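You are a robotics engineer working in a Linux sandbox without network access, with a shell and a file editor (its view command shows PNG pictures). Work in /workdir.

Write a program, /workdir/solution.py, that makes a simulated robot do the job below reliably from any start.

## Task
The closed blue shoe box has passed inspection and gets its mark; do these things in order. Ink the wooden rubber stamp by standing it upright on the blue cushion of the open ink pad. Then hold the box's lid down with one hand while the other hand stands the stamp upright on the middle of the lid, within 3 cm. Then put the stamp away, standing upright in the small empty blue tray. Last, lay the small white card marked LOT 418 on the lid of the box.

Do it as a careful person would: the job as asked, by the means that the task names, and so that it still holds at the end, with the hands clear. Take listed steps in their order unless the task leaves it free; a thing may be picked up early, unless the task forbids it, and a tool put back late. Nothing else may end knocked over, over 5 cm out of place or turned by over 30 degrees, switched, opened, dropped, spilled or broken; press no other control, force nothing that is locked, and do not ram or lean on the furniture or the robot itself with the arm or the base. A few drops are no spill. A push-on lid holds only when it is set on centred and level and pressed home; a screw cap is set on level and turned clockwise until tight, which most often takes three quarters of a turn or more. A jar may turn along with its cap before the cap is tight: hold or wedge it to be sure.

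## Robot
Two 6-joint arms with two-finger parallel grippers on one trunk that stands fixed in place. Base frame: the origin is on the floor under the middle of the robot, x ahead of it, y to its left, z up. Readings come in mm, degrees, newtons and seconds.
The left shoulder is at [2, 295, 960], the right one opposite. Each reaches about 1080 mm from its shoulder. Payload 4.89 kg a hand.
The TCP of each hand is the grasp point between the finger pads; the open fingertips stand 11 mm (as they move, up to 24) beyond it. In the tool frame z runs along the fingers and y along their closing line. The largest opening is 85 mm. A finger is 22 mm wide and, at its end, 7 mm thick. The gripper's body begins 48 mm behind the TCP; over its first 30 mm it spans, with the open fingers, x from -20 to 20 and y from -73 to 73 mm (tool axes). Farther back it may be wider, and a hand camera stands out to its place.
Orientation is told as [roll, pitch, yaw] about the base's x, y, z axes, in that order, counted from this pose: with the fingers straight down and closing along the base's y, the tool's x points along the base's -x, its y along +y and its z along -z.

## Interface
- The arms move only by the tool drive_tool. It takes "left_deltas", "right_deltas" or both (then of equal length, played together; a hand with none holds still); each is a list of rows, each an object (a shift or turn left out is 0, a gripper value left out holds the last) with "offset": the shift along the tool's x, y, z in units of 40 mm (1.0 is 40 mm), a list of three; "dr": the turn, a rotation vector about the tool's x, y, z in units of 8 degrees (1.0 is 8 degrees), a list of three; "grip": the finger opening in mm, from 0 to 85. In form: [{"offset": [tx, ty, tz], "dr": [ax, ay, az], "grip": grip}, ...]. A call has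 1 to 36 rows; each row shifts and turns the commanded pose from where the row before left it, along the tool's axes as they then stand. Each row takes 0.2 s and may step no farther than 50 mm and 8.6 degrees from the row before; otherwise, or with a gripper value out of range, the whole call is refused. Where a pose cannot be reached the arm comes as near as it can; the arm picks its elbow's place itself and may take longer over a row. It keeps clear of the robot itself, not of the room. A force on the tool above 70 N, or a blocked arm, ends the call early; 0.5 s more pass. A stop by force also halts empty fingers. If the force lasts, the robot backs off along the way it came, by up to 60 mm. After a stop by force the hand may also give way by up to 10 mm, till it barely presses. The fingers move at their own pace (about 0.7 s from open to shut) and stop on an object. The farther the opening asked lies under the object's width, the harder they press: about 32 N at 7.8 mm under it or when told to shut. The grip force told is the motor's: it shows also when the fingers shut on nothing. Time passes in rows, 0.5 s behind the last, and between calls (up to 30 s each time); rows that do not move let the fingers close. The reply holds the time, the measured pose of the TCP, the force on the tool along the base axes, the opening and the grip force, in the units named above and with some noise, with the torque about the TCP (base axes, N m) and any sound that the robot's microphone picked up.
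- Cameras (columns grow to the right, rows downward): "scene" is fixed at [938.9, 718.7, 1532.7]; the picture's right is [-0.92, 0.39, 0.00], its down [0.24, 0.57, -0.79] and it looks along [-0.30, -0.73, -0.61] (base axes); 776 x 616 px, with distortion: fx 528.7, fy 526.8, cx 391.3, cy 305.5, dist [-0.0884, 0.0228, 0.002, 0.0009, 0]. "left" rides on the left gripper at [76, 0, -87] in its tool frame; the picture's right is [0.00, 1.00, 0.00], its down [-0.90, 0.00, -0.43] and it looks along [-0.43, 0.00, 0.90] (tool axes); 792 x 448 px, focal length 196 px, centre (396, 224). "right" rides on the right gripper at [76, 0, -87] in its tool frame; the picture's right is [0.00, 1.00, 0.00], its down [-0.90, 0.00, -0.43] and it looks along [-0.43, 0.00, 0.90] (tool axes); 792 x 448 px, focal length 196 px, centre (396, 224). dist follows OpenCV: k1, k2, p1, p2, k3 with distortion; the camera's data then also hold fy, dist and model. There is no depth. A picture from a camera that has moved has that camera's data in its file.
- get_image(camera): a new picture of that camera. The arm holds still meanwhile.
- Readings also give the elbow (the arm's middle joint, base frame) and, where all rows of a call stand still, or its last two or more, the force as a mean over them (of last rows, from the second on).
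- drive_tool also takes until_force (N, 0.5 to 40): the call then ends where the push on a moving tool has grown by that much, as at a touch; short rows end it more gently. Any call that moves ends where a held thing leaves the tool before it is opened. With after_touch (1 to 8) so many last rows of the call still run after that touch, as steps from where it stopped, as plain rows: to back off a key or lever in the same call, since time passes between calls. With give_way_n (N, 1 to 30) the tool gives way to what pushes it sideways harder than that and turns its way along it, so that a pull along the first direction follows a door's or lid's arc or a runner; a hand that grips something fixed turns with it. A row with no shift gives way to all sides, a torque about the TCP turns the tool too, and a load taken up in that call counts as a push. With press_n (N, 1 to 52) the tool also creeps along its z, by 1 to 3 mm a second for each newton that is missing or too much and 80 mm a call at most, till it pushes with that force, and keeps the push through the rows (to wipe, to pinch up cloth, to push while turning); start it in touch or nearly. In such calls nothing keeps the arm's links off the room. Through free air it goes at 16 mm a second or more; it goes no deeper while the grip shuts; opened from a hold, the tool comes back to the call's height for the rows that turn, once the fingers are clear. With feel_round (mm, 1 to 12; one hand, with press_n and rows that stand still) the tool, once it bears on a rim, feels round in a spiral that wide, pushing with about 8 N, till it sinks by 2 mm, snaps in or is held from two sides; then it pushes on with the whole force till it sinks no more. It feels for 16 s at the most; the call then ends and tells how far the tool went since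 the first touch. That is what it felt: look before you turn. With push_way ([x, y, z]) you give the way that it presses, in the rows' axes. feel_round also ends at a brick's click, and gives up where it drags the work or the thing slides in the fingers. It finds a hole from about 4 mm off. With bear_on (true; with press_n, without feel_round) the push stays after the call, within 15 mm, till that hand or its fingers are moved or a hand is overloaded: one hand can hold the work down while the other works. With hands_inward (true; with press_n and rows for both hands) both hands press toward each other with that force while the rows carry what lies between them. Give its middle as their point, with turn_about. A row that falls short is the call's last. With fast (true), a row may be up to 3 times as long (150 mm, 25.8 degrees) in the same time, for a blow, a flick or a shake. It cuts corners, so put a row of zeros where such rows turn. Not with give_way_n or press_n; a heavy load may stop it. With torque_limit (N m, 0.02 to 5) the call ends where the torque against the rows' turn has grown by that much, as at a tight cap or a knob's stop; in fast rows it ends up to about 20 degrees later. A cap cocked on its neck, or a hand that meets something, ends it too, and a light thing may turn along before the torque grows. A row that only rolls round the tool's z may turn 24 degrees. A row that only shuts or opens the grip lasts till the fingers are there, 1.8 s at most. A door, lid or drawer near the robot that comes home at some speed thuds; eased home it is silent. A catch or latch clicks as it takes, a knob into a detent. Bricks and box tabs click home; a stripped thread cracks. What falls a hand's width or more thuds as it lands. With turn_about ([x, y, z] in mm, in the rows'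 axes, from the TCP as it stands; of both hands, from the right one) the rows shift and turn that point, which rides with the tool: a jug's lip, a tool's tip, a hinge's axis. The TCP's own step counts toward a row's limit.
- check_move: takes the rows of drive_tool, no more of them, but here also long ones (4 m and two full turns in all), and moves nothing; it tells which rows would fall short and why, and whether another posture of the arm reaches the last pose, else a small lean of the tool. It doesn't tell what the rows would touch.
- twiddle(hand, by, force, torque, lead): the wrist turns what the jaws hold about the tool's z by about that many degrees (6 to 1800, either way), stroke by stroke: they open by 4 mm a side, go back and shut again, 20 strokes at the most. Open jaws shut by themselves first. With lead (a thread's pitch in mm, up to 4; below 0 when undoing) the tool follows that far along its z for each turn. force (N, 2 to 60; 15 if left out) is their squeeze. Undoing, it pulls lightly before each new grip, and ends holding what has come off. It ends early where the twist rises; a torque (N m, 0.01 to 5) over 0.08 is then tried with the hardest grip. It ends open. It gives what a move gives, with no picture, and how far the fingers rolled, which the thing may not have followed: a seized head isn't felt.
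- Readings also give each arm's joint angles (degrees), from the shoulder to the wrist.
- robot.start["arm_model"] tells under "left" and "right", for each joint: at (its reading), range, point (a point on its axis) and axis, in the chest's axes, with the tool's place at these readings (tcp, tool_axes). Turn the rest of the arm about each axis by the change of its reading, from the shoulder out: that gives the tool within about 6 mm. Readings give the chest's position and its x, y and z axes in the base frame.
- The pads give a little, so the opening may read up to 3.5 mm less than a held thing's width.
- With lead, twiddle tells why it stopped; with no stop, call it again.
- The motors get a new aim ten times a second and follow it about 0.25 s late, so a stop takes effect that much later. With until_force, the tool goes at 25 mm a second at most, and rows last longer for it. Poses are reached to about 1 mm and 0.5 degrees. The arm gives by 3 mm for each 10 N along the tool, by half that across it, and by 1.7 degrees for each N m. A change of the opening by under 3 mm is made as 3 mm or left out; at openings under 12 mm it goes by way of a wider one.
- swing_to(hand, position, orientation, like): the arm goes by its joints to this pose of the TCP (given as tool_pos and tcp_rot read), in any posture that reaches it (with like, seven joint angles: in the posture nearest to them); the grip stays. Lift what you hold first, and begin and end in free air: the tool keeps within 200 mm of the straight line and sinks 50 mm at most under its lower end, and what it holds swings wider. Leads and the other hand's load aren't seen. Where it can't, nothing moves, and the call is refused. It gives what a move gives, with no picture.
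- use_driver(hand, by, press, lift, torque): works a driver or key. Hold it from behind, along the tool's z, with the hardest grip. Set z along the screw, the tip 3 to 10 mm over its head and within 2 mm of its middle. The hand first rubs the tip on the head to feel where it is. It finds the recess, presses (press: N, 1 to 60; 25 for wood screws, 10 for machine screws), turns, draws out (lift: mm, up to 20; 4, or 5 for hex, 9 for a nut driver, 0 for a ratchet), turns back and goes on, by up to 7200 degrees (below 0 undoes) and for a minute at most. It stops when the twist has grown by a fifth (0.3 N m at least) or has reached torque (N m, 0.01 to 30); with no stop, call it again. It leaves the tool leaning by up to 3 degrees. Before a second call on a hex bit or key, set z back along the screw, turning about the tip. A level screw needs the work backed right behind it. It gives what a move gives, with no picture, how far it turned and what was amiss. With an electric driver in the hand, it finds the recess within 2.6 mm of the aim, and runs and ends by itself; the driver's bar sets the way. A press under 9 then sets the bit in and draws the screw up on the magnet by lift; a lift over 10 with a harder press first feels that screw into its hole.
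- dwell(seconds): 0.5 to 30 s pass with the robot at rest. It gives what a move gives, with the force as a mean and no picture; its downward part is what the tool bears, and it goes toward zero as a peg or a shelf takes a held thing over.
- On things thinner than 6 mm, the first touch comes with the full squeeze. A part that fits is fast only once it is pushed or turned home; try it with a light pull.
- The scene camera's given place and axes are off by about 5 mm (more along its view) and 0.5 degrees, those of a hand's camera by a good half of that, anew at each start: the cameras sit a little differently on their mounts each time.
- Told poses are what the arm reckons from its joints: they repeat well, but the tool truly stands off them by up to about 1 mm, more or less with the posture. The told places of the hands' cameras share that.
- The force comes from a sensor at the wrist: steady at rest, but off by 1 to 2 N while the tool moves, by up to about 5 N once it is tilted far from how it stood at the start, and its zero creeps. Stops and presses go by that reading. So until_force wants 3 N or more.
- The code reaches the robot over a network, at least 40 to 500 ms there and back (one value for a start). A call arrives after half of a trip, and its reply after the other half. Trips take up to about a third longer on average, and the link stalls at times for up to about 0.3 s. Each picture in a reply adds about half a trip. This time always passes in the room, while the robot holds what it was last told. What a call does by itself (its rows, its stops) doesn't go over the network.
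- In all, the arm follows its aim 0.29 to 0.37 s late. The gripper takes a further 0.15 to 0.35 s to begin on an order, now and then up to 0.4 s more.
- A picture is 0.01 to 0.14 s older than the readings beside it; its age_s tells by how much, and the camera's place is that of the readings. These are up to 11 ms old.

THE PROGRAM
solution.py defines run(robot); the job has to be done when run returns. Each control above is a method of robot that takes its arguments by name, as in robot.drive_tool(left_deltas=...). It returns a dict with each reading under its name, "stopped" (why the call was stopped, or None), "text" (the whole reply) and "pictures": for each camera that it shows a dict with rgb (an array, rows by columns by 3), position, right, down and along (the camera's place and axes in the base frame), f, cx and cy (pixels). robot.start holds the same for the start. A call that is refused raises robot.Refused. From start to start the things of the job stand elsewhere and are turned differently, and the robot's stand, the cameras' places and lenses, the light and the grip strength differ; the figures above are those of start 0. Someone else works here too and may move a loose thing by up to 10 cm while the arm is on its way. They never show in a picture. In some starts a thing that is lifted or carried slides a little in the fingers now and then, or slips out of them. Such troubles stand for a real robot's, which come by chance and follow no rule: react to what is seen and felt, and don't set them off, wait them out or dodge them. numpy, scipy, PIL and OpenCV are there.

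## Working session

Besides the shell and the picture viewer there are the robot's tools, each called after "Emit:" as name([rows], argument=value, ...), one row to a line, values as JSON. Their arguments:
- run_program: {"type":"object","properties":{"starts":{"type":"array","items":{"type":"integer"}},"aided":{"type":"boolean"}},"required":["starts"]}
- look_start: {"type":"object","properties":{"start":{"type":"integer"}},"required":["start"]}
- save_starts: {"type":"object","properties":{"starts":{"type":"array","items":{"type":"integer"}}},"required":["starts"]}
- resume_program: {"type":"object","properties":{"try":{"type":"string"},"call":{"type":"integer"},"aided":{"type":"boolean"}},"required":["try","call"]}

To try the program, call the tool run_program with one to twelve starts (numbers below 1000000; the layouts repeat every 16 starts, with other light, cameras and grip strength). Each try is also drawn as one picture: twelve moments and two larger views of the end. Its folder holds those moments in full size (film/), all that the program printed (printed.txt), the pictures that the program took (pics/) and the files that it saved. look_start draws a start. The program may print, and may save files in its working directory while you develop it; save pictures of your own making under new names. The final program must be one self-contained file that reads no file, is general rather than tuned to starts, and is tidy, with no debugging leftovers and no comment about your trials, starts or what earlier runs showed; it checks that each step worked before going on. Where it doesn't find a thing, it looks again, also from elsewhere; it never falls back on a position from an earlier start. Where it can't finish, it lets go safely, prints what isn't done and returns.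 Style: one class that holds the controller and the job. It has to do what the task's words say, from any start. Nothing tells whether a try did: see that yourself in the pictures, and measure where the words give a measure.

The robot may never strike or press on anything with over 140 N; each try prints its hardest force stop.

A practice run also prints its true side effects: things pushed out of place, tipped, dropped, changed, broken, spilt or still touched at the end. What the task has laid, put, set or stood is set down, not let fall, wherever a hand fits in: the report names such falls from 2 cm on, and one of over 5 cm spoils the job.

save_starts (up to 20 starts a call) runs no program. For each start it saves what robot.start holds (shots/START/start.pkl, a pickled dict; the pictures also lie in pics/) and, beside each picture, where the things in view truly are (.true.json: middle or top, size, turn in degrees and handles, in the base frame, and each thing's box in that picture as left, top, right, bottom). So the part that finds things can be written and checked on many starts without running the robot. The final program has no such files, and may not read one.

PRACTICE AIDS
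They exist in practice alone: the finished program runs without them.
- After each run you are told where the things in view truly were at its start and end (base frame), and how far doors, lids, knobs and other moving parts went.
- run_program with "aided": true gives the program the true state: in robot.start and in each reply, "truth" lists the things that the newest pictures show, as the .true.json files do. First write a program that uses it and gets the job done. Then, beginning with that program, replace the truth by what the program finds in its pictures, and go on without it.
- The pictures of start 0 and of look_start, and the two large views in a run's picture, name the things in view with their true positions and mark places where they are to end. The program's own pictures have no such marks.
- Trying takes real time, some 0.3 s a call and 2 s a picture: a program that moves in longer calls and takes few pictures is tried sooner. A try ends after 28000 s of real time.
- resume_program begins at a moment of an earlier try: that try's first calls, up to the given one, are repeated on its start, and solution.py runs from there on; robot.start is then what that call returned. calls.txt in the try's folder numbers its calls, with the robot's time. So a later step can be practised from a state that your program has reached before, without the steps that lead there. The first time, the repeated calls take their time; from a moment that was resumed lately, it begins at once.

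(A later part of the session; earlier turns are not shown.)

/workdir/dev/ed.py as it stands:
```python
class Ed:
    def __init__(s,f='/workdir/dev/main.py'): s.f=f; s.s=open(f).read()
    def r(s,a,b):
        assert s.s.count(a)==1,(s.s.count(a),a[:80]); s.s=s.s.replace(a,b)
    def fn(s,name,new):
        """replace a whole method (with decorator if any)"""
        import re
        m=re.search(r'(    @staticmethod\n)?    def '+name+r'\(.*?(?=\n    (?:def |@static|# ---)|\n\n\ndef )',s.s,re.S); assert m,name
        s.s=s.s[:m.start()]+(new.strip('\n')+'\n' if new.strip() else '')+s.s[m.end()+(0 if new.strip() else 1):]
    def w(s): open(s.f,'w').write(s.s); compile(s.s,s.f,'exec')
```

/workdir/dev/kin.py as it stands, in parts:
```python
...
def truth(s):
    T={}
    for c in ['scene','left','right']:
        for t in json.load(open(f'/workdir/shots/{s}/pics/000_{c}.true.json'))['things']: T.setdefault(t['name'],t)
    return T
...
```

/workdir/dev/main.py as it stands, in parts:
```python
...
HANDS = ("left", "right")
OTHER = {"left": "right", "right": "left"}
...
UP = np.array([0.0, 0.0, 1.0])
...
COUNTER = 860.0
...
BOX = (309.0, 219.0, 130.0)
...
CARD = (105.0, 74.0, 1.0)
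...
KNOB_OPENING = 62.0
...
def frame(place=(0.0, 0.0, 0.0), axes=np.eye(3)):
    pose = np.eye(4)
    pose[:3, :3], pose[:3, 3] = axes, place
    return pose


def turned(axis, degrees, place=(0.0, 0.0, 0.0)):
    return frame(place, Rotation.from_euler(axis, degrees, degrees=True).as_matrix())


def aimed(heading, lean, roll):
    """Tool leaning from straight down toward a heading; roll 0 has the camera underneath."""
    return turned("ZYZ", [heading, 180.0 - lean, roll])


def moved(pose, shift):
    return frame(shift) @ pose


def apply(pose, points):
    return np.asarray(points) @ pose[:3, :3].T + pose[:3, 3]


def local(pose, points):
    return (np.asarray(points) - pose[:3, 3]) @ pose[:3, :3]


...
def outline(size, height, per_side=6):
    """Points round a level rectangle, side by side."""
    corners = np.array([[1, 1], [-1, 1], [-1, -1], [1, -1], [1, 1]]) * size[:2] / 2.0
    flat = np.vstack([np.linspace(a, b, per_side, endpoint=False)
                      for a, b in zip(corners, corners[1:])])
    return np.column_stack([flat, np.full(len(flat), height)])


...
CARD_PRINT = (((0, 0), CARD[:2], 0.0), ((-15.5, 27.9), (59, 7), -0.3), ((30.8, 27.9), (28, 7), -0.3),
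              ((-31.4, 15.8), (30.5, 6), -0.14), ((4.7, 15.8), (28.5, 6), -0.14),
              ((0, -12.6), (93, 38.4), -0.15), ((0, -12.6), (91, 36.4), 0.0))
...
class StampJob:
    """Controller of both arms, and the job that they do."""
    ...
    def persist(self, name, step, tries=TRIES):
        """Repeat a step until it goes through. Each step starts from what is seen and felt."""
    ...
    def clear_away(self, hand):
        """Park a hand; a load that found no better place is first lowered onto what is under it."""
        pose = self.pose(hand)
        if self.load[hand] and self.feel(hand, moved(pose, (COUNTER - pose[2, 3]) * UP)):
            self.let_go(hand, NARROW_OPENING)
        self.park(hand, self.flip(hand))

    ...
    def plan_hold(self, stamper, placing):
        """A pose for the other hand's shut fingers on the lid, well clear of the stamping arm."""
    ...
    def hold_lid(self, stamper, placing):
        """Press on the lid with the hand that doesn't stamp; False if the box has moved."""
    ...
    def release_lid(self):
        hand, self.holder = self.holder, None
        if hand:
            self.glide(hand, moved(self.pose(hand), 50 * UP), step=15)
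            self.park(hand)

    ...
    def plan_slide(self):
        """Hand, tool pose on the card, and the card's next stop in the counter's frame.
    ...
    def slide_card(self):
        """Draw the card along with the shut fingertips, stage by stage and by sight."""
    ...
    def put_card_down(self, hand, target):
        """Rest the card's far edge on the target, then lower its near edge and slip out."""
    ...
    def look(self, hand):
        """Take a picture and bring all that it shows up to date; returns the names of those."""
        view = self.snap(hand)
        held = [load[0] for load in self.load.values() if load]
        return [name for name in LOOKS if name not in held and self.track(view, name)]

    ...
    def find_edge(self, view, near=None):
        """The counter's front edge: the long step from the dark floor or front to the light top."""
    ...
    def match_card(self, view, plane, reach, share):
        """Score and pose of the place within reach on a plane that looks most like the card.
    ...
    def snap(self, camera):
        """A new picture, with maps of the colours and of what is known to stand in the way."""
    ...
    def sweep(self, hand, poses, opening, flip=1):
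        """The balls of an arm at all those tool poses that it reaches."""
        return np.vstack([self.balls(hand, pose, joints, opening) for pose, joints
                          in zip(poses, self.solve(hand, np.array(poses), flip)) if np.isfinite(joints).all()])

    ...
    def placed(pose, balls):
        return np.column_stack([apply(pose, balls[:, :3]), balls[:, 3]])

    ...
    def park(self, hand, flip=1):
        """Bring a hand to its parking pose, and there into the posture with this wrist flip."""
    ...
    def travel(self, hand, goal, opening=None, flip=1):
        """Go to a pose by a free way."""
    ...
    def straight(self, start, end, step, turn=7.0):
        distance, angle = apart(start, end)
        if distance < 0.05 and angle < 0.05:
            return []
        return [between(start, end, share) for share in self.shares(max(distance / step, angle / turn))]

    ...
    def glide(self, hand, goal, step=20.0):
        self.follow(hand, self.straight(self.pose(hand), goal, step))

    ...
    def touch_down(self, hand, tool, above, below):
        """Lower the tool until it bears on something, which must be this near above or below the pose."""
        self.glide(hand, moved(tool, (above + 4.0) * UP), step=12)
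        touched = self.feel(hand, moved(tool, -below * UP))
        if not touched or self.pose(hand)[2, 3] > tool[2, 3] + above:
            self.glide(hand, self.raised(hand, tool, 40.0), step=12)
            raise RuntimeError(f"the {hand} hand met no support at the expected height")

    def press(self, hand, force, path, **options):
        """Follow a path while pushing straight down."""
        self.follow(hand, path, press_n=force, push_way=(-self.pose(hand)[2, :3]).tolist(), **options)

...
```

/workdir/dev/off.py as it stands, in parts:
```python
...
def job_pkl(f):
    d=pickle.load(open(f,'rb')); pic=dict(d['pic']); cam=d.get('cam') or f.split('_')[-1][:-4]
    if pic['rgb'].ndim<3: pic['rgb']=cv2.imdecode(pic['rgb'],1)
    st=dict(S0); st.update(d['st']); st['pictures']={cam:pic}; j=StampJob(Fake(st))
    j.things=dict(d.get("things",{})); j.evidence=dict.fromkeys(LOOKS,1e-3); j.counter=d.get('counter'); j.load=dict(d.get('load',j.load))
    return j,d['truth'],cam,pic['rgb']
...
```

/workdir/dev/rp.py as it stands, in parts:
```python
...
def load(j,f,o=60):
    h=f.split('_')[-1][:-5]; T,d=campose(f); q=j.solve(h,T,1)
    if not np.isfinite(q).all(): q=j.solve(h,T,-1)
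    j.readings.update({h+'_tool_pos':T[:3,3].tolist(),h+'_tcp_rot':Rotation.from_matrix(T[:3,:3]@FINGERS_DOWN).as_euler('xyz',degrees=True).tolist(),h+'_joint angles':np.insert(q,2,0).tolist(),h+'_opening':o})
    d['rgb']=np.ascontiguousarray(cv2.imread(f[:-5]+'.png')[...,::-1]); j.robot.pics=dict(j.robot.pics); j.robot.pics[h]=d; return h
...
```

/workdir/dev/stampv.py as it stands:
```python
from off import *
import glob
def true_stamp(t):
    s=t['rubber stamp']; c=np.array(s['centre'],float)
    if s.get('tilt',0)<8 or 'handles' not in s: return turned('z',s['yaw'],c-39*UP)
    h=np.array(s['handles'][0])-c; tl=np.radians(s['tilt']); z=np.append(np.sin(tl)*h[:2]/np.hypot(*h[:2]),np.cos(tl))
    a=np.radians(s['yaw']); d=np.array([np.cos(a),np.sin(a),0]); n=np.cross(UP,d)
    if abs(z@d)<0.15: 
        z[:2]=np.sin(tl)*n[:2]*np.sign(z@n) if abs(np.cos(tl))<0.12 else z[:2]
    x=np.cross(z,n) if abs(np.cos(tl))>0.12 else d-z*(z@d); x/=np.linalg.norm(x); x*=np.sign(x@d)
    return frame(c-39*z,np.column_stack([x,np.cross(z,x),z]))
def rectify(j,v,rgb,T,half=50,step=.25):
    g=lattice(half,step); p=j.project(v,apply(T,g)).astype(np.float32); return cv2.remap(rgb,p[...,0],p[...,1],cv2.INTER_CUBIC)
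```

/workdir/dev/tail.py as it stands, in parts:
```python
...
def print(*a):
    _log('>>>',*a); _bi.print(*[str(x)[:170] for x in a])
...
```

View /tmp/m.png

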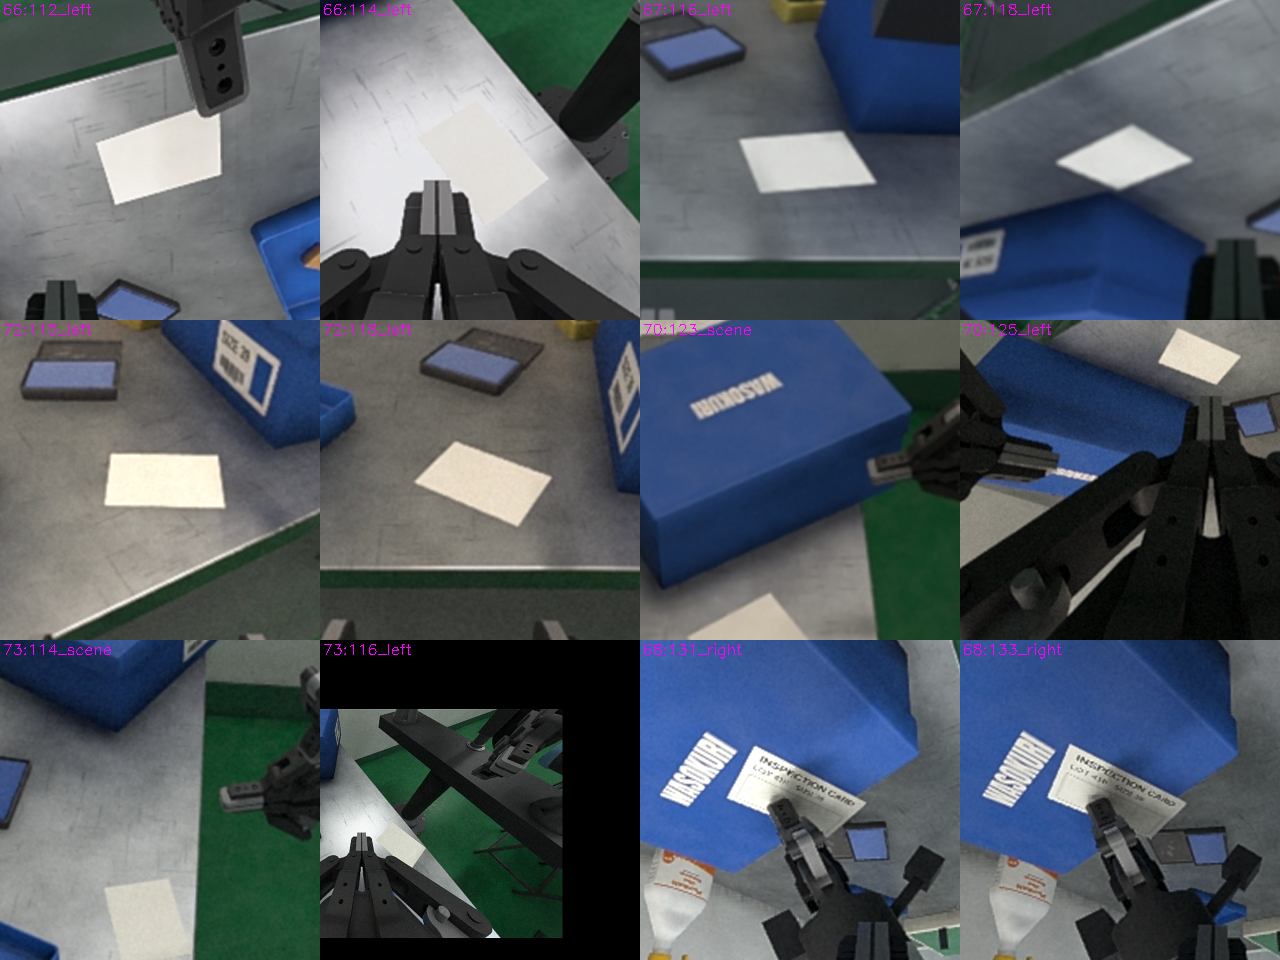

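```bash
cd /workdir/runs; for d in 0*/; do f=$d/printed.txt; [ -f $f ] || continue; n=$(grep -c "left the tool" $f); c=$(grep -c -E "card on the lid:.*left the tool|did not come along" $f); k=$(grep -c "done: laying" $f); [ $n -gt 0 -o $c -gt 0 ] && echo "$d slips $n card $c cardstep $k"; done; echo; grep -l "^done: laying" 0*/printed.txt | wc -l; grep -h "card on the lid:" 0*/printed.txt | sed -E 's/[0-9.]+/N/g' | cut -c1-110 | sort | uniq -c | sort -rn | head -20; cat /workdir/dev/rp.py | head -40; ls /workdir/dev/*.py | tr '\n' ' '
```

```text
008_start10/ slips 2 card 0 cardstep 1
010_start28/ slips 1 card 0 cardstep 1
011_start33/ slips 2 card 0 cardstep 0
011_start37/ slips 1 card 0 cardstep 0
011_start38/ slips 1 card 0 cardstep 0
012_start41/ slips 1 card 0 cardstep 1
013_start109/ slips 2 card 0 cardstep 1
016_start58/ slips 3 card 0 cardstep 0

60
     58 laying the card on the lid: the card is not seen
     16 laying the card on the lid: the card is not on the lid yet
     16 laying the card on the lid: no free way for the card to the counter's edge
      6 laying the card on the lid: TEST DROP card right at [N, -N, N]
      4 laying the card on the lid: the card is not between the fingers
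      4 laying the card on the lid: the card has moved
      2 laying the card on the lid: TEST DROP card right at [N, N, N]
      1 laying the card on the lid: it found no way there; nothing moved
"""replay the hand pictures of an unaided run (no pkl): usage rp.py RUN layout lo hi"""
from off import *
import glob
def campose(f):
    d=json.load(open(f)); A=np.array([d['right'],d['down'],d['along']]).T
    B=np.array([[0,1,0],[-.9,0,-.43],[-.43,0,.9]]).T; B=B/np.linalg.norm(B,axis=0)
    R=Rotation.from_matrix(A@np.linalg.inv(B)).as_matrix(); return frame(np.array(d['position'])-R@CAMERA,R),d
def load(j,f,o=60):
    h=f.split('_')[-1][:-5]; T,d=campose(f); q=j.solve(h,T,1)
    if not np.isfinite(q).all(): q=j.solve(h,T,-1)
    j.readings.update({h+'_tool_pos':T[:3,3].tolist(),h+'_tcp_rot':Rotation.from_matrix(T[:3,:3]@FINGERS_DOWN).as_euler('xyz',degrees=True).tolist(),h+'_joint angles':np.insert(q,2,0).tolist(),h+'_opening':o})
    d['rgb']=np.ascontiguousarray(cv2.imread(f[:-5]+'.png')[...,::-1]); j.robot.pics=dict(j.robot.pics); j.robot.pics[h]=d; return h
if __name__=='__main__':
    j,t=job_start(int(sys.argv[2])); j.survey()
    for f in sorted(glob.glob(f'../runs/{sys.argv[1]}/pics/*.json')):
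        n=int(f.split('/')[-1][:3])
        if 'scene' in f or not int(sys.argv[3])<=n<=int(sys.argv[4]): continue
        h=load(j,f); before=j.things.get('box'); v=j.snap(h)
        x=j.fit(v,'box',before,pull=1.) if before is not None else None
        names=j.look(h)
        print(n,h,names,err(j.things.get('box'),'box',t),*([f'm{x.match:.2f} s{x.seen:.2f}',err(x.pose,'box',t),f"d{j.displacement('box',before):.0f}"] if x else []))
/workdir/dev/base.py /workdir/dev/boxeval.py /workdir/dev/cardeval.py /workdir/dev/cardv.py /workdir/dev/cv.py /workdir/dev/drop.py /workdir/dev/e1.py /workdir/dev/e2.py /workdir/dev/e3.py /workdir/dev/ed.py /workdir/dev/fuse.py /workdir/dev/kin.py /workdir/dev/lieview.py /workdir/dev/main.py /workdir/dev/main_013.py /workdir/dev/main_before_stamp.py /workdir/dev/main_c3.py /workdir/dev/main_new.py /workdir/dev/main_pre_park.py /workdir/dev/mont.py /workdir/dev/moves.py /workdir/dev/off.py /workdir/dev/pv.py /workdir/dev/replay.py /workdir/dev/rp.py /workdir/dev/shape.py /workdir/dev/sim.py /workdir/dev/simlie.py /workdir/dev/stampeval.py /workdir/dev/stampv.py /workdir/dev/stress.py /workdir/dev/t1.py /workdir/dev/t10.py /workdir/dev/t11.py /workdir/dev/t12.py /workdir/dev/t13.py /workdir/dev/t2.py /workdir/dev/t3.py /workdir/dev/t4.py /workdir/dev/t5.py /workdir/dev/t6.py /workdir/dev/t7.py /workdir/dev/t8.py /workdir/dev/t9.py /workdir/dev/tail.py /workdir/dev/trackeval.py /workdir/dev/vis.py 
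```

```bash
cd /workdir/dev; grep -l "found no way there" ../runs/*/printed.txt; cp main.py main_pre_blank.py; cat > e4.py <<'EOF'
from ed import Ed
e=Ed()
e.r('''        self.holder = None  ''','''        self.card_sides = [frame()]             # how it may lie: once lifted, it may fall face down
        self.holder = None  ''')
# holding the lid for either kind of work
e.r("self.plan_hold(plan.hand, plan.placing)","self.plan_hold(plan.hand, [plan.placing])")
e.r("self.hold_lid(hand, tool) and","self.hold_lid(hand, [tool]) and")
e.r('''    def plan_hold(self, stamper, placing):
        """A pose for the other hand's shut fingers on the lid, well clear of the stamping arm."""
        hand = OTHER[stamper]
        stamping = [placing, moved(placing, 25 * UP), placing @ frame(-70 * UP)]
        keep_off = self.sweep(stamper, stamping, KNOB_OPENING)
''','''    def plan_hold(self, worker, work):
        """A pose for the other hand's shut fingers on the lid, well clear of an arm at its work poses."""
        hand = OTHER[worker]
        keep_off = np.vstack([self.sweep(worker, [pose, moved(pose, 25 * UP), pose @ frame(-70 * UP)], KNOB_OPENING)
                              for pose in work])
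''')
e.r('''    def hold_lid(self, stamper, placing):
        """Press on the lid with the hand that doesn't stamp; False if the box has moved."""
        hand, tool = OTHER[stamper], self.plan_hold(stamper, placing)
''','''    def hold_lid(self, worker, work):
        """Press on the lid with the other hand; False if the box has moved."""
        hand, tool = OTHER[worker], self.plan_hold(worker, work)
''')
e.r('''            if pinch is None:
                self.slide_card()
            else:
                self.pinch_card("right", pinch)
                self.put_card_down("right", "box")
''','''            if pinch is not None:
                self.pinch_card("right", pinch)
                self.put_card_down("right", "box")
            elif self.things["card"][2, 3] > COUNTER + 5:
                self.centre_card()
            else:
                self.slide_card()
''')
e.r('''    def pinch_card(self, hand, tool):
''','''    def centre_card(self):
        """Draw a card that juts over the lid's rim to the middle, with the box held against following."""
        hand, tool, goal = self.plan_slide()
        shift = (apply(self.counter, goal) - self.things["card"][:3, 3]) * (1, 1, 0)
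        self.park(OTHER[hand])
        self.travel(hand, moved(tool, 50 * UP), 0.0)
        if self.hold_lid(hand, [tool, moved(tool, shift)]):
            self.touch_down(hand, tool, 6.0, 6.0)
            start = self.pose(hand)
            self.press(hand, 4.0, [start] * 3 + self.straight(start, moved(start, shift), 9.0))
            self.glide(hand, moved(self.pose(hand), 50 * UP), step=15)
            self.release_lid()

    def pinch_card(self, hand, tool):
''')
e.r('''        rim = self.placed(card, np.column_stack([outline(CARD, 5.0), np.zeros(24)]))
''','''        rim = self.placed(moved(card, 5.0 * UP), np.column_stack([outline(CARD, 0.0), np.zeros(24)]))
''')
e.r('''        self.load[hand] = "card", np.linalg.inv(self.pose(hand)) @ self.things.pop("card")
''','''        self.load[hand] = "card", np.linalg.inv(self.pose(hand)) @ self.things.pop("card")
        self.card_sides = [frame(), turned("x", 180)]
''')
e.r('''            if card is not None and card[:3, 2] @ (view.place - card[:3, 3]) > 100:
''','''            if card is not None and abs(local(card, view.place)[2]) > 100:
''')
e.r('''        """Tool poses with the card's far edge on the target, and with the lower fingertip on it."""
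''','''        """Tool poses with the card face up and its far edge on the target, and with the lower fingertip on it."""
''')
e.r('''        roll = 90.0 * np.sign(self.pose(hand)[:3, 1] @ aimed(0, 90, 90)[:3, 1])
''','''        roll = 90.0 * np.sign((aimed(0, 90, 90) @ in_hand)[2, 2])
''')
e.r('''        searches = [(self.counter @ frame((230, 50, 0)), 480.0, 0.95)]
        if "box" in self.things:
            searches.append((self.things["box"] @ frame(BOX[2] * UP), 170.0, 0.95))
''','''        searches = [(self.counter @ frame((230, 50, 0)) @ side, 480.0, 0.95) for side in self.card_sides]
        if "box" in self.things:
            searches += [(self.things["box"] @ frame(BOX[2] * UP) @ side, 170.0, 0.95) for side in self.card_sides]
''')
e.r('''        share is how much of the card has to be in sight for a full score.
''','''        share is how much of the card has to be in sight for a full score. Seen from behind, it is blank.
''')
e.r('''        for middle, size, shade in CARD_PRINT:
''','''        for middle, size, shade in CARD_PRINT if local(plane, view.place)[2] > 0 else CARD_PRINT[:1]:
''')
e.w()
EOF
python e4.py; cat > blankeval.py <<'EOF'
"""blank and printed scores on pictures: usage RUN lo hi step [x y]"""
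from stampv import *
from multiprocessing import Pool
def one(a):
    f,xy=a
    j,t,cam,rgb=job_pkl(f); j.things.pop('card',None); v=j.snap(cam); c=np.array(xy or t['inspection card']['centre'][:2],float); out=[]
    for side in (frame(),turned('x',180)):
        for pl,r in ((j.counter@frame((230,50,0)),480.),(j.things['box']@frame(BOX[2]*UP),170.)):
            s,T=j.match_card(v,pl@side,r,.95)
            out.append('      -       ' if T is None else f'{s:.2f} e{np.linalg.norm(T[:2,3]-c):4.0f} z{T[2,3]-860:3.0f}'[:15]+('' if np.linalg.norm(T[:2,3]-c)<15 else str(T[:2,3].round())))
    return f"{f.split('/')[-2][-2:]} {f.split('/')[-1][:-4]:11s} d{np.linalg.norm(np.append(c,860)-v.place):4.0f} | "+' | '.join(out)
if __name__=='__main__':
    jobs=[]
    for a in sys.argv[1:]:
        run,lo,hi,*xy=a.split(':')
        jobs+=[(f,[float(x) for x in xy]) for f in sorted(glob.glob(f'../runs/{run}/c*.pkl')) if int(lo)<=int(f.split('/c')[-1][:3])<=int(hi)]
    with Pool(2) as p:
        for r in p.imap(one,jobs): print(r,flush=True)
EOF
./py blankeval.py 017_start66:108:170 017_start67:111:150 017_start72:111:140
```

```text
../runs/010_start30/printed.txt
../runs/012_start41/printed.txt
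66 c108_left   d 483 |       -        |       -        | 0.92 e   2 z  0 |       -       
66 c109_right  d 263 |       -        |       -        | 0.93 e   4 z  0 |       -       
66 c110_scene  d1027 |       -        |       -        | 0.96 e   1 z  0 | 0.66 e 507 z130[ 756. -353.]
66 c112_left   d 335 |       -        |       -        | 0.95 e   1 z  0 |       -       
66 c114_left   d 289 |       -        |       -        | 0.67 e 436 z  0[ 389. -190.] |       -       
66 c116_left   d 379 |       -        |       -        | 0.98 e   2 z  0 |       -       
66 c118_left   d 287 |       -        |       -        | 0.96 e   1 z  0 |       -       
66 c122_right  d 346 |       -        |       -        | 0.95 e   5 z  0 |       -       
66 c124_right  d 392 |       -        |       -        |       -        | 0.58 e 232 z130[736. -76.]
66 c126_right  d 388 |       -        |       -        | 0.97 e   4 z  0 |       -       
66 c128_right  d 311 |       -        |       -        | 0.95 e   5 z  0 |       -       
66 c130_left   d 368 |       -        |       -        | 0.99 e   4 z  0 |       -       
66 c132_left   d 420 |       -        |       -        | 0.95 e   6 z  0 |       -       
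66 c134_left   d 415 |       -        |       -        | 0.98 e   4 z  0 |       -       
66 c136_left   d 310 |       -        |       -        | 0.97 e   3 z  0 |       -       
66 c138_right  d 367 |       -        |       -        | 0.96 e   8 z  0 |       -       
66 c140_right  d 312 |       -        |       -        | 0.96 e   8 z  0 |       -       
66 c143_right  d 231 |       -        |       -        | 0.74 e   3 z  0 |       -       
66 c146_right  d 263 |       -        |       -        | 0.89 e   7 z  0 |       -       
66 c148_left   d 262 |       -        |       -        | 0.67 e   2 z  0 |       -       
66 c150_left   d 272 |       -        |       -        | 0.59 e 212 z  0[621. -61.] |       -       
66 c152_left   d 353 |       -        |       -        | 0.62 e  92 z  0[635. 232.] |       -       
66 c154_left   d 343 |       -        |       -        | 0.90 e   3 z  0 |       -       
66 c156_right  d 261 |       -        |       -        | 0.65 e   4 z  0 |       -       
66 c158_right  d 305 |       -        |       -        | 0.95 e   5 z  0 |       -       
66 c160_right  d 205 |       -        |       -        |       -        |       -       
66 c162_right  d 386 |       -        |       -        |       -        |       -       
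66 c164_left   d 263 |       -        |       -        |       -        |       -       
66 c166_left   d 258 |       -        |       -        |       -        |       -       
66 c169_right  d 281 |       -        |       -        |       -        |       -       
66 c170_left   d 259 |       -        |       -        |       -        |       -       
67 c111_left   d 698 |       -        |       -        | 0.91 e   8 z  0 |       -       
67 c112_right  d 282 |       -        |       -        | 0.97 e   5 z  0 |       -       
67 c113_scene  d1081 |       -        |       -        | 0.72 e  13 z  0 | 0.65 e 190 z130[ 731. -281.]
67 c116_left   d 386 |       -        |       -        | 0.94 e   4 z  0 |       -       
67 c118_left   d 430 |       -        |       -        | 0.88 e   4 z  0 |       -       
67 c120_left   d 419 |       -        |       -        | 0.94 e   4 z  0 |       -       
67 c122_left   d 425 |       -        |       -        | 0.96 e   4 z  0 |       -       
67 c126_right  d 385 |       -        |       -        | 0.95 e   6 z  0 |       -       
67 c128_right  d 311 |       -        |       -        | 0.98 e   5 z  0 |       -       
67 c130_right  d 254 |       -        |       -        | 0.83 e   4 z  0 |       -       
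67 c132_right  d 252 |       -        |       -        | 0.96 e   5 z  0 |       -       
67 c134_left   d 531 |       -        |       -        | 0.92 e   6 z  0 |       -       
67 c136_left   d 640 |       -        |       -        | 0.91 e   4 z  0 |       -       
67 c138_left   d 671 |       -        |       -        | 0.82 e   5 z  0 |       -       
67 c140_left   d 390 |       -        |       -        |       -        |       -       
67 c143_right  d 481 |       -        |       -        | 0.96 e   4 z  0 |       -       
67 c145_right  d 574 |       -        |       -        | 0.92 e   5 z  0 |       -       
67 c148_right  d 372 |       -        |       -        | 0.96 e   6 z  0 |       -       
67 c150_right  d 332 |       -        |       -        | 0.96 e   6 z  0 |       -       
72 c111_left   d 373 |       -        |       -        | 0.95 e   5 z  0 |       -       
72 c112_right  d 281 |       -        |       -        | 0.98 e   1 z  0 |       -       
72 c113_scene  d1053 |       -        |       -        |       -        | 0.60 e 509 z130[ 925. -437.]
72 c115_left   d 363 |       -        |       -        | 0.96 e   4 z  0 |       -       
72 c118_left   d 352 |       -        |       -        | 0.96 e   3 z  0 |       -       
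72 c122_left   d 360 |       -        |       -        | 0.95 e   5 z  0 |       -       
72 c124_left   d 344 |       -        |       -        | 0.80 e   5 z  0 |       -       
72 c128_right  d 350 |       -        |       -        | 0.98 e   3 z  0 |       -       
72 c130_right  d 327 |       -        |       -        | 0.98 e   2 z  0 |       -       
72 c132_right  d 299 |       -        |       -        | 0.86 e   3 z  0 |       -       
72 c134_right  d 309 |       -        |       -        | 0.97 e   3 z  0 |       -       
72 c136_left   d 549 |       -        |       -        | 0.94 e   6 z  0 |       -       
72 c138_left   d 451 |       -        |       -        | 0.95 e   6 z  0 |       -       
72 c140_left   d 396 |       -        |       -        | 0.92 e   4 z  0 |       -       
```

```bash
cd /workdir/dev; ./py blankeval.py 017_start66:78:104 017_start67:78:106 017_start72:78:106 017_start69:80:150 017_start71:80:150 017_start73:78:100 | grep -v -- "-        |       -        |       -        |       -" | cut -c1-130; grep -B6 -A3 "found no way there" ../runs/012_start41/log.txt | cut -c1-230 | tail -14
```

```text
66 c080_right  d 614 |       -        |       -        |       -        | 0.58 e 530 z130[ 618. -363.]
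66 c082_right  d 330 | 0.58 e   5 z  0 |       -        | 0.66 e   5 z  0 |       -       
66 c084_right  d 316 |       -        |       -        | 0.67 e   4 z  0 |       -       
66 c086_left   d 179 | 0.77 e   2 z  0 |       -        |       -        |       -       
66 c092_left   d 461 | 0.82 e   1 z  0 |       -        | 0.72 e   2 z  0 |       -       
66 c097_left   d 461 | 0.79 e   1 z  0 |       -        | 0.58 e   2 z  0 |       -       
66 c102_left   d 468 | 0.63 e  21 z  0[645. 159.] |       -        |       -        |       -       
67 c080_right  d 332 | 0.77 e   5 z  0 |       -        |       -        |       -       
67 c086_left   d 179 | 0.82 e   2 z  0 |       -        | 0.62 e   2 z  0 |       -       
67 c092_left   d 592 | 0.79 e   6 z  0 |       -        | 0.85 e   6 z  0 |       -       
67 c094_left   d 330 | 0.77 e   3 z  0 |       -        | 0.63 e 331 z  0[ 397. -210.] |       -       
67 c099_left   d 330 | 0.61 e   3 z  0 |       -        |       -        |       -       
67 c104_left   d 320 |       -        |       -        | 0.67 e 108 z  0[660. -93.] |       -       
72 c081_left   d 330 | 0.74 e   4 z  0 |       -        |       -        |       -       
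72 c087_left   d 315 | 0.78 e   4 z  0 |       -        |       -        |       -       
72 c093_left   d 526 | 0.81 e   4 z  0 |       -        |       -        |       -       
72 c095_left   d 328 | 0.88 e   5 z  0 |       -        | 0.81 e   5 z  0 |       -       
72 c100_left   d 328 |       -        |       -        | 0.76 e   5 z  0 |       -       
72 c105_left   d 347 |       -        |       -        | 0.68 e 139 z  0[748. -85.] |       -       
69 c083_right  d 406 | 0.83 e   2 z  0 |       -        |       -        |       -       
69 c085_right  d 352 | 0.76 e   3 z  0 |       -        |       -        |       -       
69 c087_right  d 339 | 0.71 e   3 z  0 |       -        |       -        |       -       
69 c089_left   d 178 | 0.65 e   5 z  0 |       -        |       -        |       -       
69 c095_left   d 536 | 0.76 e   6 z  0 |       -        |       -        |       -       
69 c097_left   d 328 | 0.85 e   7 z  0 |       -        | 0.77 e   5 z  0 |       -       
69 c107_left   d 347 |       -        |       -        | 0.75 e 195 z  0[ 852. -101.] |       -       
69 c115_right  d 205 | 0.74 e   2 z  0 |       -        | 0.80 e 407 z  0[1001.  152.] |       -       
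69 c117_left   d 329 | 0.88 e   6 z  0 |       -        | 0.64 e 527 z  0[1149. -216.] |       -       
69 c123_left   d 325 | 0.89 e   6 z  0 |       -        | 0.77 e   5 z  0 |       -       
69 c128_left   d 325 | 0.60 e   7 z  0 |       -        | 0.71 e   7 z  0 |       -       
69 c133_left   d 344 |       -        |       -        | 0.75 e 176 z  0[ 847. -117.] |       -       
69 c143_right  d 343 |       -        | 0.87 e   3 z130 |       -        | 0.79 e   2 z130
71 c084_left   d 308 | 0.91 e   2 z  0 |       -        | 0.71 e   3 z  0 |       -       
71 c086_left   d 308 | 0.91 e   2 z  0 |       -        | 0.70 e   3 z  0 |       -       
71 c092_right  d 652 | 0.70 e   6 z  0 |       -        | 0.62 e   8 z  0 |       -       
71 c094_right  d 411 | 0.76 e   2 z  0 |       -        | 0.68 e   3 z  0 |       -       
71 c096_right  d 358 | 0.78 e   1 z  0 |       -        | 0.59 e   2 z  0 |       -       
71 c098_right  d 351 | 0.75 e   2 z  0 |       -        | 0.58 e   3 z  0 |       -       
71 c100_left   d 175 | 0.71 e   2 z  0 |       -        |       -        |       -       
71 c106_left   d 516 | 0.82 e   6 z  0 |       -        | 0.63 e   9 z  0 |       -       
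71 c108_left   d 329 | 0.71 e   3 z  0 |       -        | 0.63 e 352 z  0[ 379. -273.] |       -       
71 c113_left   d 330 |       -        |       -        | 0.62 e 531 z  0[1058. -267.] |       -       
71 c118_left   d 317 |       -        |       -        | 0.62 e 375 z  0[ 380. -274.] |       -       
71 c125_left   d 831 |       -        | 0.80 e   9 z130 |       -        | 0.70 e   8 z130
71 c126_right  d 298 |       -        | 0.79 e   1 z130 |       -        | 0.72 e   0 z130
71 c130_right  d 435 |       -        | 0.82 e   2 z130 |       -        | 0.70 e   3 z130
73 c082_right  d 745 | 0.72 e   5 z  0 |       -        | 0.62 e   4 z  0 |       -       
73 c084_right  d 333 | 0.78 e   1 z  0 |       -        |       -        |       -       
73 c086_right  d 319 | 0.74 e   1 z  0 |       -        |       -        |       -       
73 c088_right  d 313 | 0.69 e   0 z  0 |       -        |       -        |       -       
73 c096_left   d 454 | 0.86 e   5 z  0 |       -        | 0.57 e   6 z  0 |       -       
     see_card 1.1s True m.59/-/.72/.72 card d(2,-3,0deg) true[590.0, 322.0, 860.0] tilt0 up1.0 edge 580.0 over 27.8
#163 t346.3 slide_card/glide/dropping  l 6r p[592.1, 314.9, 931.8] F[-0.7, 0.5, -0.7] o0.0 q[-3, 12, 109, 121, 90, 27] 
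#164 tNone find_card/see_card left 
     see_card 1.0s True m.61/-/.67/.67 card d(-2,-1,-0deg) true[590.0, 322.0, 860.0] tilt0 up1.0 edge 574.3 over 26.2
#165 t351.0 pinch_card/park/travel/dropping  l 12r p[441.6, 301.5, 1210.6] F[-0.3, 0.6, -0.9] o0.0 q[-2, -14, 92, 78, 90, -3] 
#166 t355.2 pinch_card/travel/park/travel/dropping  r 16r p[439.0, -299.7, 1209.3] F[0.5, 0.2, -0.3] o62.3 q[-2, -15, 93, 78, 90, -2] 
>>> laying the card on the lid: it found no way there; nothing moved
#167 tNone find_card/see_card left 
     see_card 1.0s False m.73/-/.75/.75 card d(-3,-1,-0deg) true[590.0, 322.0, 860.0] tilt0 up1.0 edge 574.3 over 27.9
#168 tNone find_card/see_card right 
```

```bash
cd /workdir/dev; cat > e5.py <<'EOF'
from ed import Ed
e=Ed()
e.r('''CARD_SLANT = ''','''BLANK_HANDICAP = 0.22                       # by which the card's blank back has to match better
CARD_SLANT = ''')
e.r('''        for middle, size, shade in CARD_PRINT if local(plane, view.place)[2] > 0 else CARD_PRINT[:1]:
''','''        blank = local(plane, view.place)[2] < 0
        for middle, size, shade in CARD_PRINT[:1] if blank else CARD_PRINT:
''')
e.r('''            return scores @ (energy / whole) / max(np.sum(energy / whole), 4.0 * share)
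''','''            return scores @ (energy / whole) / max(np.sum(energy / whole), 4.0 * share) - BLANK_HANDICAP * blank
''')
e.w()
EOF
python e5.py; cat > resume_card.py <<'EOF'


# ---- development only: go on with the card alone
def _job(self):
    self.card_sides = [frame(), turned("x", 180)]
    for hand in HANDS: self.park(hand)
    print('card step', self.persist("laying the card on the lid", self.lay_card, tries=5))
    for hand in HANDS: self.persist('clear', lambda: self.clear_away(hand), tries=2)
_park=StampJob.park
def _park_known(self,hand,flip=1):
    if self.counter is None:
        for cam in ('scene',*HANDS):
            if self.counter is None: self.counter=self.find_edge(self.snap(cam))
        for h in HANDS: self.look(h)
    _park(self,hand,flip)
StampJob.park=_park_known
StampJob.run=_job
EOF
cat main.py tail.py resume_card.py > ../solution.py; python - <<'EOF'
import pickle
print([k for k in pickle.load(open('/workdir/shots/0/start.pkl','rb'))])
EOF
for s in 66 67 68 70 72 73; do awk '/^#/{n=substr($1,2)+0} /TEST DROP/{print FILENAME, n; exit}' ../runs/017_start$s/log.txt; done; sed -n 105,109p ../runs/017_start66/calls.txt | cut -c1-150
```

```text
['stopped', 'text', 't', 'left_tool_pos', 'left_tcp_rot', 'left_wrist_force', 'left_ft_torque', 'left_opening', 'left_finger_force', 'left_joint angles', 'left_elbow', 'right_tool_pos', 'right_tcp_rot', 'right_wrist_force', 'right_ft_torque', 'right_opening', 'right_finger_force', 'right_joint angles', 'right_elbow', 'chest position', 'chest axes', 'pictures', 'arm_model']
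../runs/017_start66/log.txt 107
../runs/017_start67/log.txt 110
../runs/017_start68/log.txt 116
../runs/017_start70/log.txt 120
../runs/017_start72/log.txt 110
../runs/017_start73/log.txt 111
105 224.4 s dwell
106 225.8 s drive_tool
107 227.7 s drive_tool
108 228.0 s get_image
109 229.0 s get_image
```

```bash
cd /workdir/dev; cat > resume_card.py <<'EOF'


# ---- development only: go on with the card alone
def _job(self):
    self.card_sides = [frame(), turned("x", 180)]
    print('card step', self.persist("laying the card on the lid", self.lay_card, tries=5))
    for hand in HANDS: self.persist('clear', lambda: self.clear_away(hand), tries=2)
    t=self.robot.truth.get('inspection card'); print('card',t)
StampJob.run=_job
EOF
cat main.py tail.py resume_card.py > ../solution.py
```

```text
(no output)
```

Emit:
resume_program(try="017_start66", call=107, aided=true)

```text
start 66: the program ran to its end; ended at 349 s after 48 calls; force stops 0; side effects: none; picture: runs/018_start66/film.png
truly, at the start (base frame, mm): rubber stamp middle [746.0, 203.0, 899.0], turned 0.0 degrees; ink pad top [893.0, 99.0, 874.0], turned -134.0 degrees; box lid middle [755.0, -217.0, 972.0], turned 0.0 degrees; sachet tray top [842.0, 332.0, 863.0], turned -68.0 degrees; inspection card middle [613.0, 167.0, 860.0], turned -98.0 degrees; shoe box middle [755.0, -217.0, 923.0], turned 0.0 degrees
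truly, at the end (base frame, mm): rubber stamp middle [842.0, 334.0, 903.0], turned 61.0 degrees; ink pad top [893.0, 99.0, 874.0], turned -134.0 degrees; box lid middle [755.0, -217.0, 972.0], turned 0.0 degrees; sachet tray top [842.0, 332.0, 863.0], turned -68.0 degrees; inspection card middle [759.0, -216.0, 990.0], turned -91.0 degrees; shoe box middle [755.0, -217.0, 923.0], turned 0.0 degrees
truly, parts that move: spray bottle trigger turns from 0 (shut) to 20 (open) degrees: -0 at the start, -0 to -0 on the way, -0 at the end; top packing bench drawer slides from 0 (shut) to 495 (open) mm: 0 at the start, 0 to 0 on the way, 0 at the end; second packing bench drawer slides from 0 (shut) to 495 (open) mm: 0 at the start, 0 to 0 on the way, 0 at the end; left bench cupboard door turns from 0 (shut) to 108 (open) degrees: 0 at the start, 0 to 0 on the way, 0 at the end
card step True
card {'name': 'inspection card', 'centre': [759.0, -216.0, 990.0], 'size': [105.0, 74.0, 1.0], 'yaw': -91.0, 'tilt': 0, 'foot_top_z': [989.0, 990.0]}
```

Emit:
resume_program(try="017_start68", call=116, aided=true)

```text
start 68: the program ran to its end; ended at 338 s after 28 calls; force stops 0; side effects: none; picture: runs/019_start68/film.png
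truly, at the start (base frame, mm): rubber stamp middle [711.0, 104.0, 899.0], turned 0.0 degrees; ink pad top [818.0, 1.0, 874.0], turned -114.0 degrees; box lid middle [749.0, -276.0, 972.0], turned -168.0 degrees; sachet tray top [979.0, 254.0, 863.0], turned 19.0 degrees; inspection card middle [684.0, -39.0, 860.0], turned 115.0 degrees; shoe box middle [749.0, -276.0, 923.0], turned -168.0 degrees
truly, at the end (base frame, mm): rubber stamp middle [983.0, 256.0, 903.0], turned 75.0 degrees; ink pad top [818.0, 1.0, 874.0], turned -114.0 degrees; box lid middle [749.0, -276.0, 972.0], turned -168.0 degrees; sachet tray top [979.0, 254.0, 863.0], turned 19.0 degrees; inspection card middle [736.0, -257.0, 990.0], turned 112.0 degrees; shoe box middle [749.0, -276.0, 923.0], turned -168.0 degrees
truly, parts that move: spray bottle trigger turns from 0 (shut) to 20 (open) degrees: -0 at the start, -0 to -0 on the way, -0 at the end; top packing bench drawer slides from 0 (shut) to 495 (open) mm: 0 at the start, 0 to 0 on the way, 0 at the end; left bench cupboard door turns from 0 (shut) to 108 (open) degrees: 0 at the start, 0 to 0 on the way, 0 at the end
card step True
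card {'name': 'inspection card', 'centre': [736.0, -257.0, 990.0], 'size': [105.0, 74.0, 1.0], 'yaw': 112.0, 'tilt': 0, 'foot_top_z': [989.0, 990.0]}
```

Emit:
resume_program(try="017_start67", call=110, aided=true)

```text
start 67: the program ran to its end; ended at 423 s after 56 calls; force stops 0; side effects: none; picture: runs/020_start67/film.png
truly, at the start (base frame, mm): rubber stamp middle [732.0, 31.0, 899.0], turned 0.0 degrees; ink pad top [936.0, 3.0, 874.0], turned -62.0 degrees; box lid middle [884.0, -306.0, 972.0], turned -93.0 degrees; sachet tray top [801.0, 263.0, 863.0], turned 57.0 degrees; inspection card middle [804.0, 17.0, 860.0], turned 91.0 degrees
truly, at the end (base frame, mm): rubber stamp middle [799.0, 264.0, 903.0], turned -13.0 degrees; ink pad top [936.0, 3.0, 874.0], turned -62.0 degrees; box lid middle [884.0, -306.0, 972.0], turned -93.0 degrees; sachet tray top [801.0, 263.0, 863.0], turned 57.0 degrees; inspection card middle [883.0, -304.0, 990.0], turned -95.0 degrees; shoe box middle [884.0, -306.0, 923.0], turned -93.0 degrees
truly, parts that move: spray bottle trigger turns from 0 (shut) to 20 (open) degrees: -0 at the start, -0 to -0 on the way, -0 at the end; top packing bench drawer slides from 0 (shut) to 495 (open) mm: 0 at the start, 0 to 0 on the way, 0 at the end; left bench cupboard door turns from 0 (shut) to 108 (open) degrees: 0 at the start, 0 to 0 on the way, 0 at the end
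card step True
card {'name': 'inspection card', 'centre': [883.0, -304.0, 990.0], 'size': [105.0, 74.0, 1.0], 'yaw': -95.0, 'tilt': 0, 'foot_top_z': [989.0, 990.0]}
```

Emit:
resume_program(try="017_start70", call=120, aided=true)

```text
start 70: the program ran to its end; ended at 465 s after 71 calls; force stops 0; side effects: none; picture: runs/021_start70/film.png
truly, at the start (base frame, mm): rubber stamp middle [784.0, 163.0, 899.0], turned 0.0 degrees; ink pad top [899.0, 16.0, 874.0], turned -10.0 degrees; box lid middle [722.0, -229.0, 972.0], turned 27.0 degrees; sachet tray top [1013.0, 398.0, 863.0], turned 91.0 degrees; inspection card middle [730.0, 59.0, 860.0], turned -163.0 degrees
truly, at the end (base frame, mm): rubber stamp middle [1010.0, 397.0, 903.0], turned 44.0 degrees; ink pad top [899.0, 16.0, 874.0], turned -10.0 degrees; box lid middle [722.0, -229.0, 972.0], turned 27.0 degrees; sachet tray top [1013.0, 398.0, 863.0], turned 91.0 degrees; inspection card middle [719.0, -230.0, 990.0], turned -19.0 degrees; shoe box middle [722.0, -229.0, 923.0], turned 27.0 degrees
truly, parts that move: spray bottle trigger turns from 0 (shut) to 20 (open) degrees: -0 at the start, -0 to -0 on the way, -0 at the end; top packing bench drawer slides from 0 (shut) to 495 (open) mm: 0 at the start, 0 to 0 on the way, 0 at the end; second packing bench drawer slides from 0 (shut) to 495 (open) mm: 0 at the start, 0 to 0 on the way, 0 at the end; left bench cupboard door turns from 0 (shut) to 108 (open) degrees: 0 at the start, 0 to 0 on the way, 0 at the end
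card step True
card {'name': 'inspection card', 'centre': [719.0, -230.0, 990.0], 'size': [105.0, 74.0, 1.0], 'yaw': -19.0, 'tilt': 0, 'foot_top_z': [989.0, 990.0]}
```

Emit:
resume_program(try="017_start72", call=110, aided=true)

```text
start 72: the program ran to its end; ended at 390 s after 63 calls; force stops 0; side effects: none; picture: runs/022_start72/film.png
truly, at the start (base frame, mm): rubber stamp middle [723.0, 59.0, 899.0], turned 0.0 degrees; ink pad top [888.0, 15.0, 874.0], turned -121.0 degrees; box lid middle [799.0, -236.0, 972.0], turned 171.0 degrees; sachet tray top [776.0, 258.0, 863.0], turned 150.0 degrees; inspection card middle [630.0, -23.0, 860.0], turned 109.0 degrees
truly, at the end (base frame, mm): rubber stamp middle [777.0, 257.0, 903.0], turned 80.0 degrees; ink pad top [888.0, 15.0, 874.0], turned -121.0 degrees; box lid middle [799.0, -236.0, 972.0], turned 171.0 degrees; sachet tray top [776.0, 258.0, 863.0], turned 150.0 degrees; inspection card middle [804.0, -235.0, 990.0], turned 116.0 degrees; shoe box middle [799.0, -236.0, 923.0], turned 171.0 degrees; sachet tray middle [776.0, 258.0, 875.0], turned -120.0 degrees
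truly, parts that move: spray bottle trigger turns from 0 (shut) to 20 (open) degrees: -0 at the start, -0 to -0 on the way, -0 at the end; top packing bench drawer slides from 0 (shut) to 495 (open) mm: 0 at the start, 0 to 0 on the way, 0 at the end; left bench cupboard door turns from 0 (shut) to 108 (open) degrees: 0 at the start, 0 to 0 on the way, 0 at the end
card step True
card {'name': 'inspection card', 'centre': [804.0, -235.0, 990.0], 'size': [105.0, 74.0, 1.0], 'yaw': 116.0, 'tilt': 0, 'foot_top_z': [989.0, 990.0]}
```

Emit:
resume_program(try="017_start73", call=111, aided=true)

```text
start 73: the program ran to its end; ended at 389 s after 65 calls; force stops 0; side effects: none; picture: runs/023_start73/film.png
truly, at the start (base frame, mm): rubber stamp middle [712.0, 118.0, 899.0], turned 0.0 degrees; ink pad top [837.0, 51.0, 874.0], turned -96.0 degrees; box lid middle [710.0, -260.0, 972.0], turned -120.0 degrees; sachet tray top [812.0, 357.0, 864.0], turned -21.0 degrees; inspection card middle [641.0, 235.0, 860.0], turned 98.0 degrees
truly, at the end (base frame, mm): rubber stamp middle [811.0, 358.0, 904.0], turned -56.0 degrees; ink pad top [837.0, 51.0, 874.0], turned -96.0 degrees; box lid middle [710.0, -260.0, 972.0], turned -120.0 degrees; sachet tray top [812.0, 357.0, 864.0], turned -21.0 degrees; inspection card middle [704.0, -268.0, 990.0], turned -90.0 degrees; shoe box middle [710.0, -260.0, 923.0], turned -120.0 degrees
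truly, parts that move: spray bottle trigger turns from 0 (shut) to 20 (open) degrees: -0 at the start, -0 to -0 on the way, -0 at the end; top packing bench drawer slides from 0 (shut) to 495 (open) mm: 0 at the start, 0 to 0 on the way, 0 at the end; second packing bench drawer slides from 0 (shut) to 495 (open) mm: 0 at the start, 0 to 0 on the way, 0 at the end; left bench cupboard door turns from 0 (shut) to 108 (open) degrees: 0 at the start, 0 to 0 on the way, 0 at the end
card step True
card {'name': 'inspection card', 'centre': [704.0, -268.0, 990.0], 'size': [105.0, 74.0, 1.0], 'yaw': -90.0, 'tilt': 0, 'foot_top_z': [989.0, 990.0]}
```

```bash
cd /workdir/dev; cp main.py ../solution.py; cp main.py main_024.py; awk 'length>120{print FILENAME": "FNR": "length}' main.py; python - <<'EOF'
import ast,re
src=open('/workdir/dev/main.py').read(); t=ast.parse(src)
names=[n.id for a in t.body if isinstance(a,ast.Assign) for tg in a.targets for n in ast.walk(tg) if isinstance(n,ast.Name)]
names+=[f.name for f in ast.walk(t) if isinstance(f,ast.FunctionDef)]
names+=[a.asname or a.name for i in t.body if isinstance(i,(ast.Import,ast.ImportFrom)) for a in i.names]
print('used once only:',[n for n in names if len(re.findall(r'\b'+n+r'\b',src))<2])
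for f in ast.walk(t):
    if isinstance(f,ast.FunctionDef):
        st={n.id for n in ast.walk(f) if isinstance(n,ast.Name) and isinstance(n.ctx,ast.Store)}|{a.arg for a in f.args.args}
        ld={n.id for n in ast.walk(f) if isinstance(n,ast.Name) and isinstance(n.ctx,ast.Load)}
        u=st-ld-{'_'}
        if u: print(f.name,u)
print([f.name for c in t.body if isinstance(c,ast.ClassDef) for f in c.body if isinstance(f,ast.FunctionDef) and not ast.get_docstring(f)])
print(re.findall(r'(?i).*(?:truth|open\(|pickle|debug|trial|start \d).*',src))
EOF
./py sim.py | cut -c1-110
```

```text
main.py: 1034: 121
main.py: 1045: 121
used once only: ['__init__']
['__init__', 'run', 'knob_opening', 'let_go', 'lid_is_held', 'release_lid', 'lay_card', 'card_is_on_lid', 'project', 'on_plane', 'ball_gap', 'mirrored', 'balls', 'current_balls', 'placed', 'note', 'pose', 'joints', 'flip', 'opening', 'force', 'straight', 'glide', 'set_fingers']
[]
OK   0 90c 845r gap51 7s l:s@14 l:s@130 r:s@3 r:c@130 0 
OK   1 79c 736r gap32 7s l:s@14 l:s@130 l:s@3 r:c@130 0 
OK   2 75c 671r gap42 8s l:s@14 l:s@130 l:s@3 r:c@130 0 
OK   3 81c 747r gap61 5s r:s@14 r:s@130 r:s@3 r:c@130 0 
OK   4 90c 817r gap28 9s l:s@14 r:s@130 l:s@3 r:c@130 1 putting the stamp away: the stamp is not where it was 
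OK   5 86c 784r gap33 10s l:s@14 l:s@130 l:s@3 r:c@130 1 putting the stamp away: the stamp is not where it was
OK   6 83c 781r gap51 6s l:s@14 r:s@130 l:s@3 r:c@130 0 
OK   7 100c 895r gap53 13s l:s@14 r:s@130 l:s@3 r:c@130 3 putting the stamp away: the stamp is not where it wa
OK   8 87c 796r gap45 8s l:s@14 l:s@130 r:s@3 r:c@130 1 inking the stamp: the stamp is not where it was seen
OK   9 81c 760r gap43 7s l:s@14 r:s@130 l:s@3 r:c@130 0 
OK   10 85c 799r gap52 7s l:s@14 l:s@130 l:s@3 r:c@130 0 
OK   11 79c 691r gap32 9s l:s@14 l:s@130 l:s@3 r:c@130 0 
OK   12 82c 814r gap44 6s l:s@14 r:s@130 r:s@3 r:c@130 0 
OK   13 79c 732r gap48 6s l:s@14 l:s@130 l:s@3 r:c@130 0 
OK   14 75c 658r gap63 7s l:s@14 l:s@130 l:s@3 r:c@130 0 
OK   15 81c 752r gap34 7s l:s@14 l:s@130 l:s@3 r:c@130 0 
```

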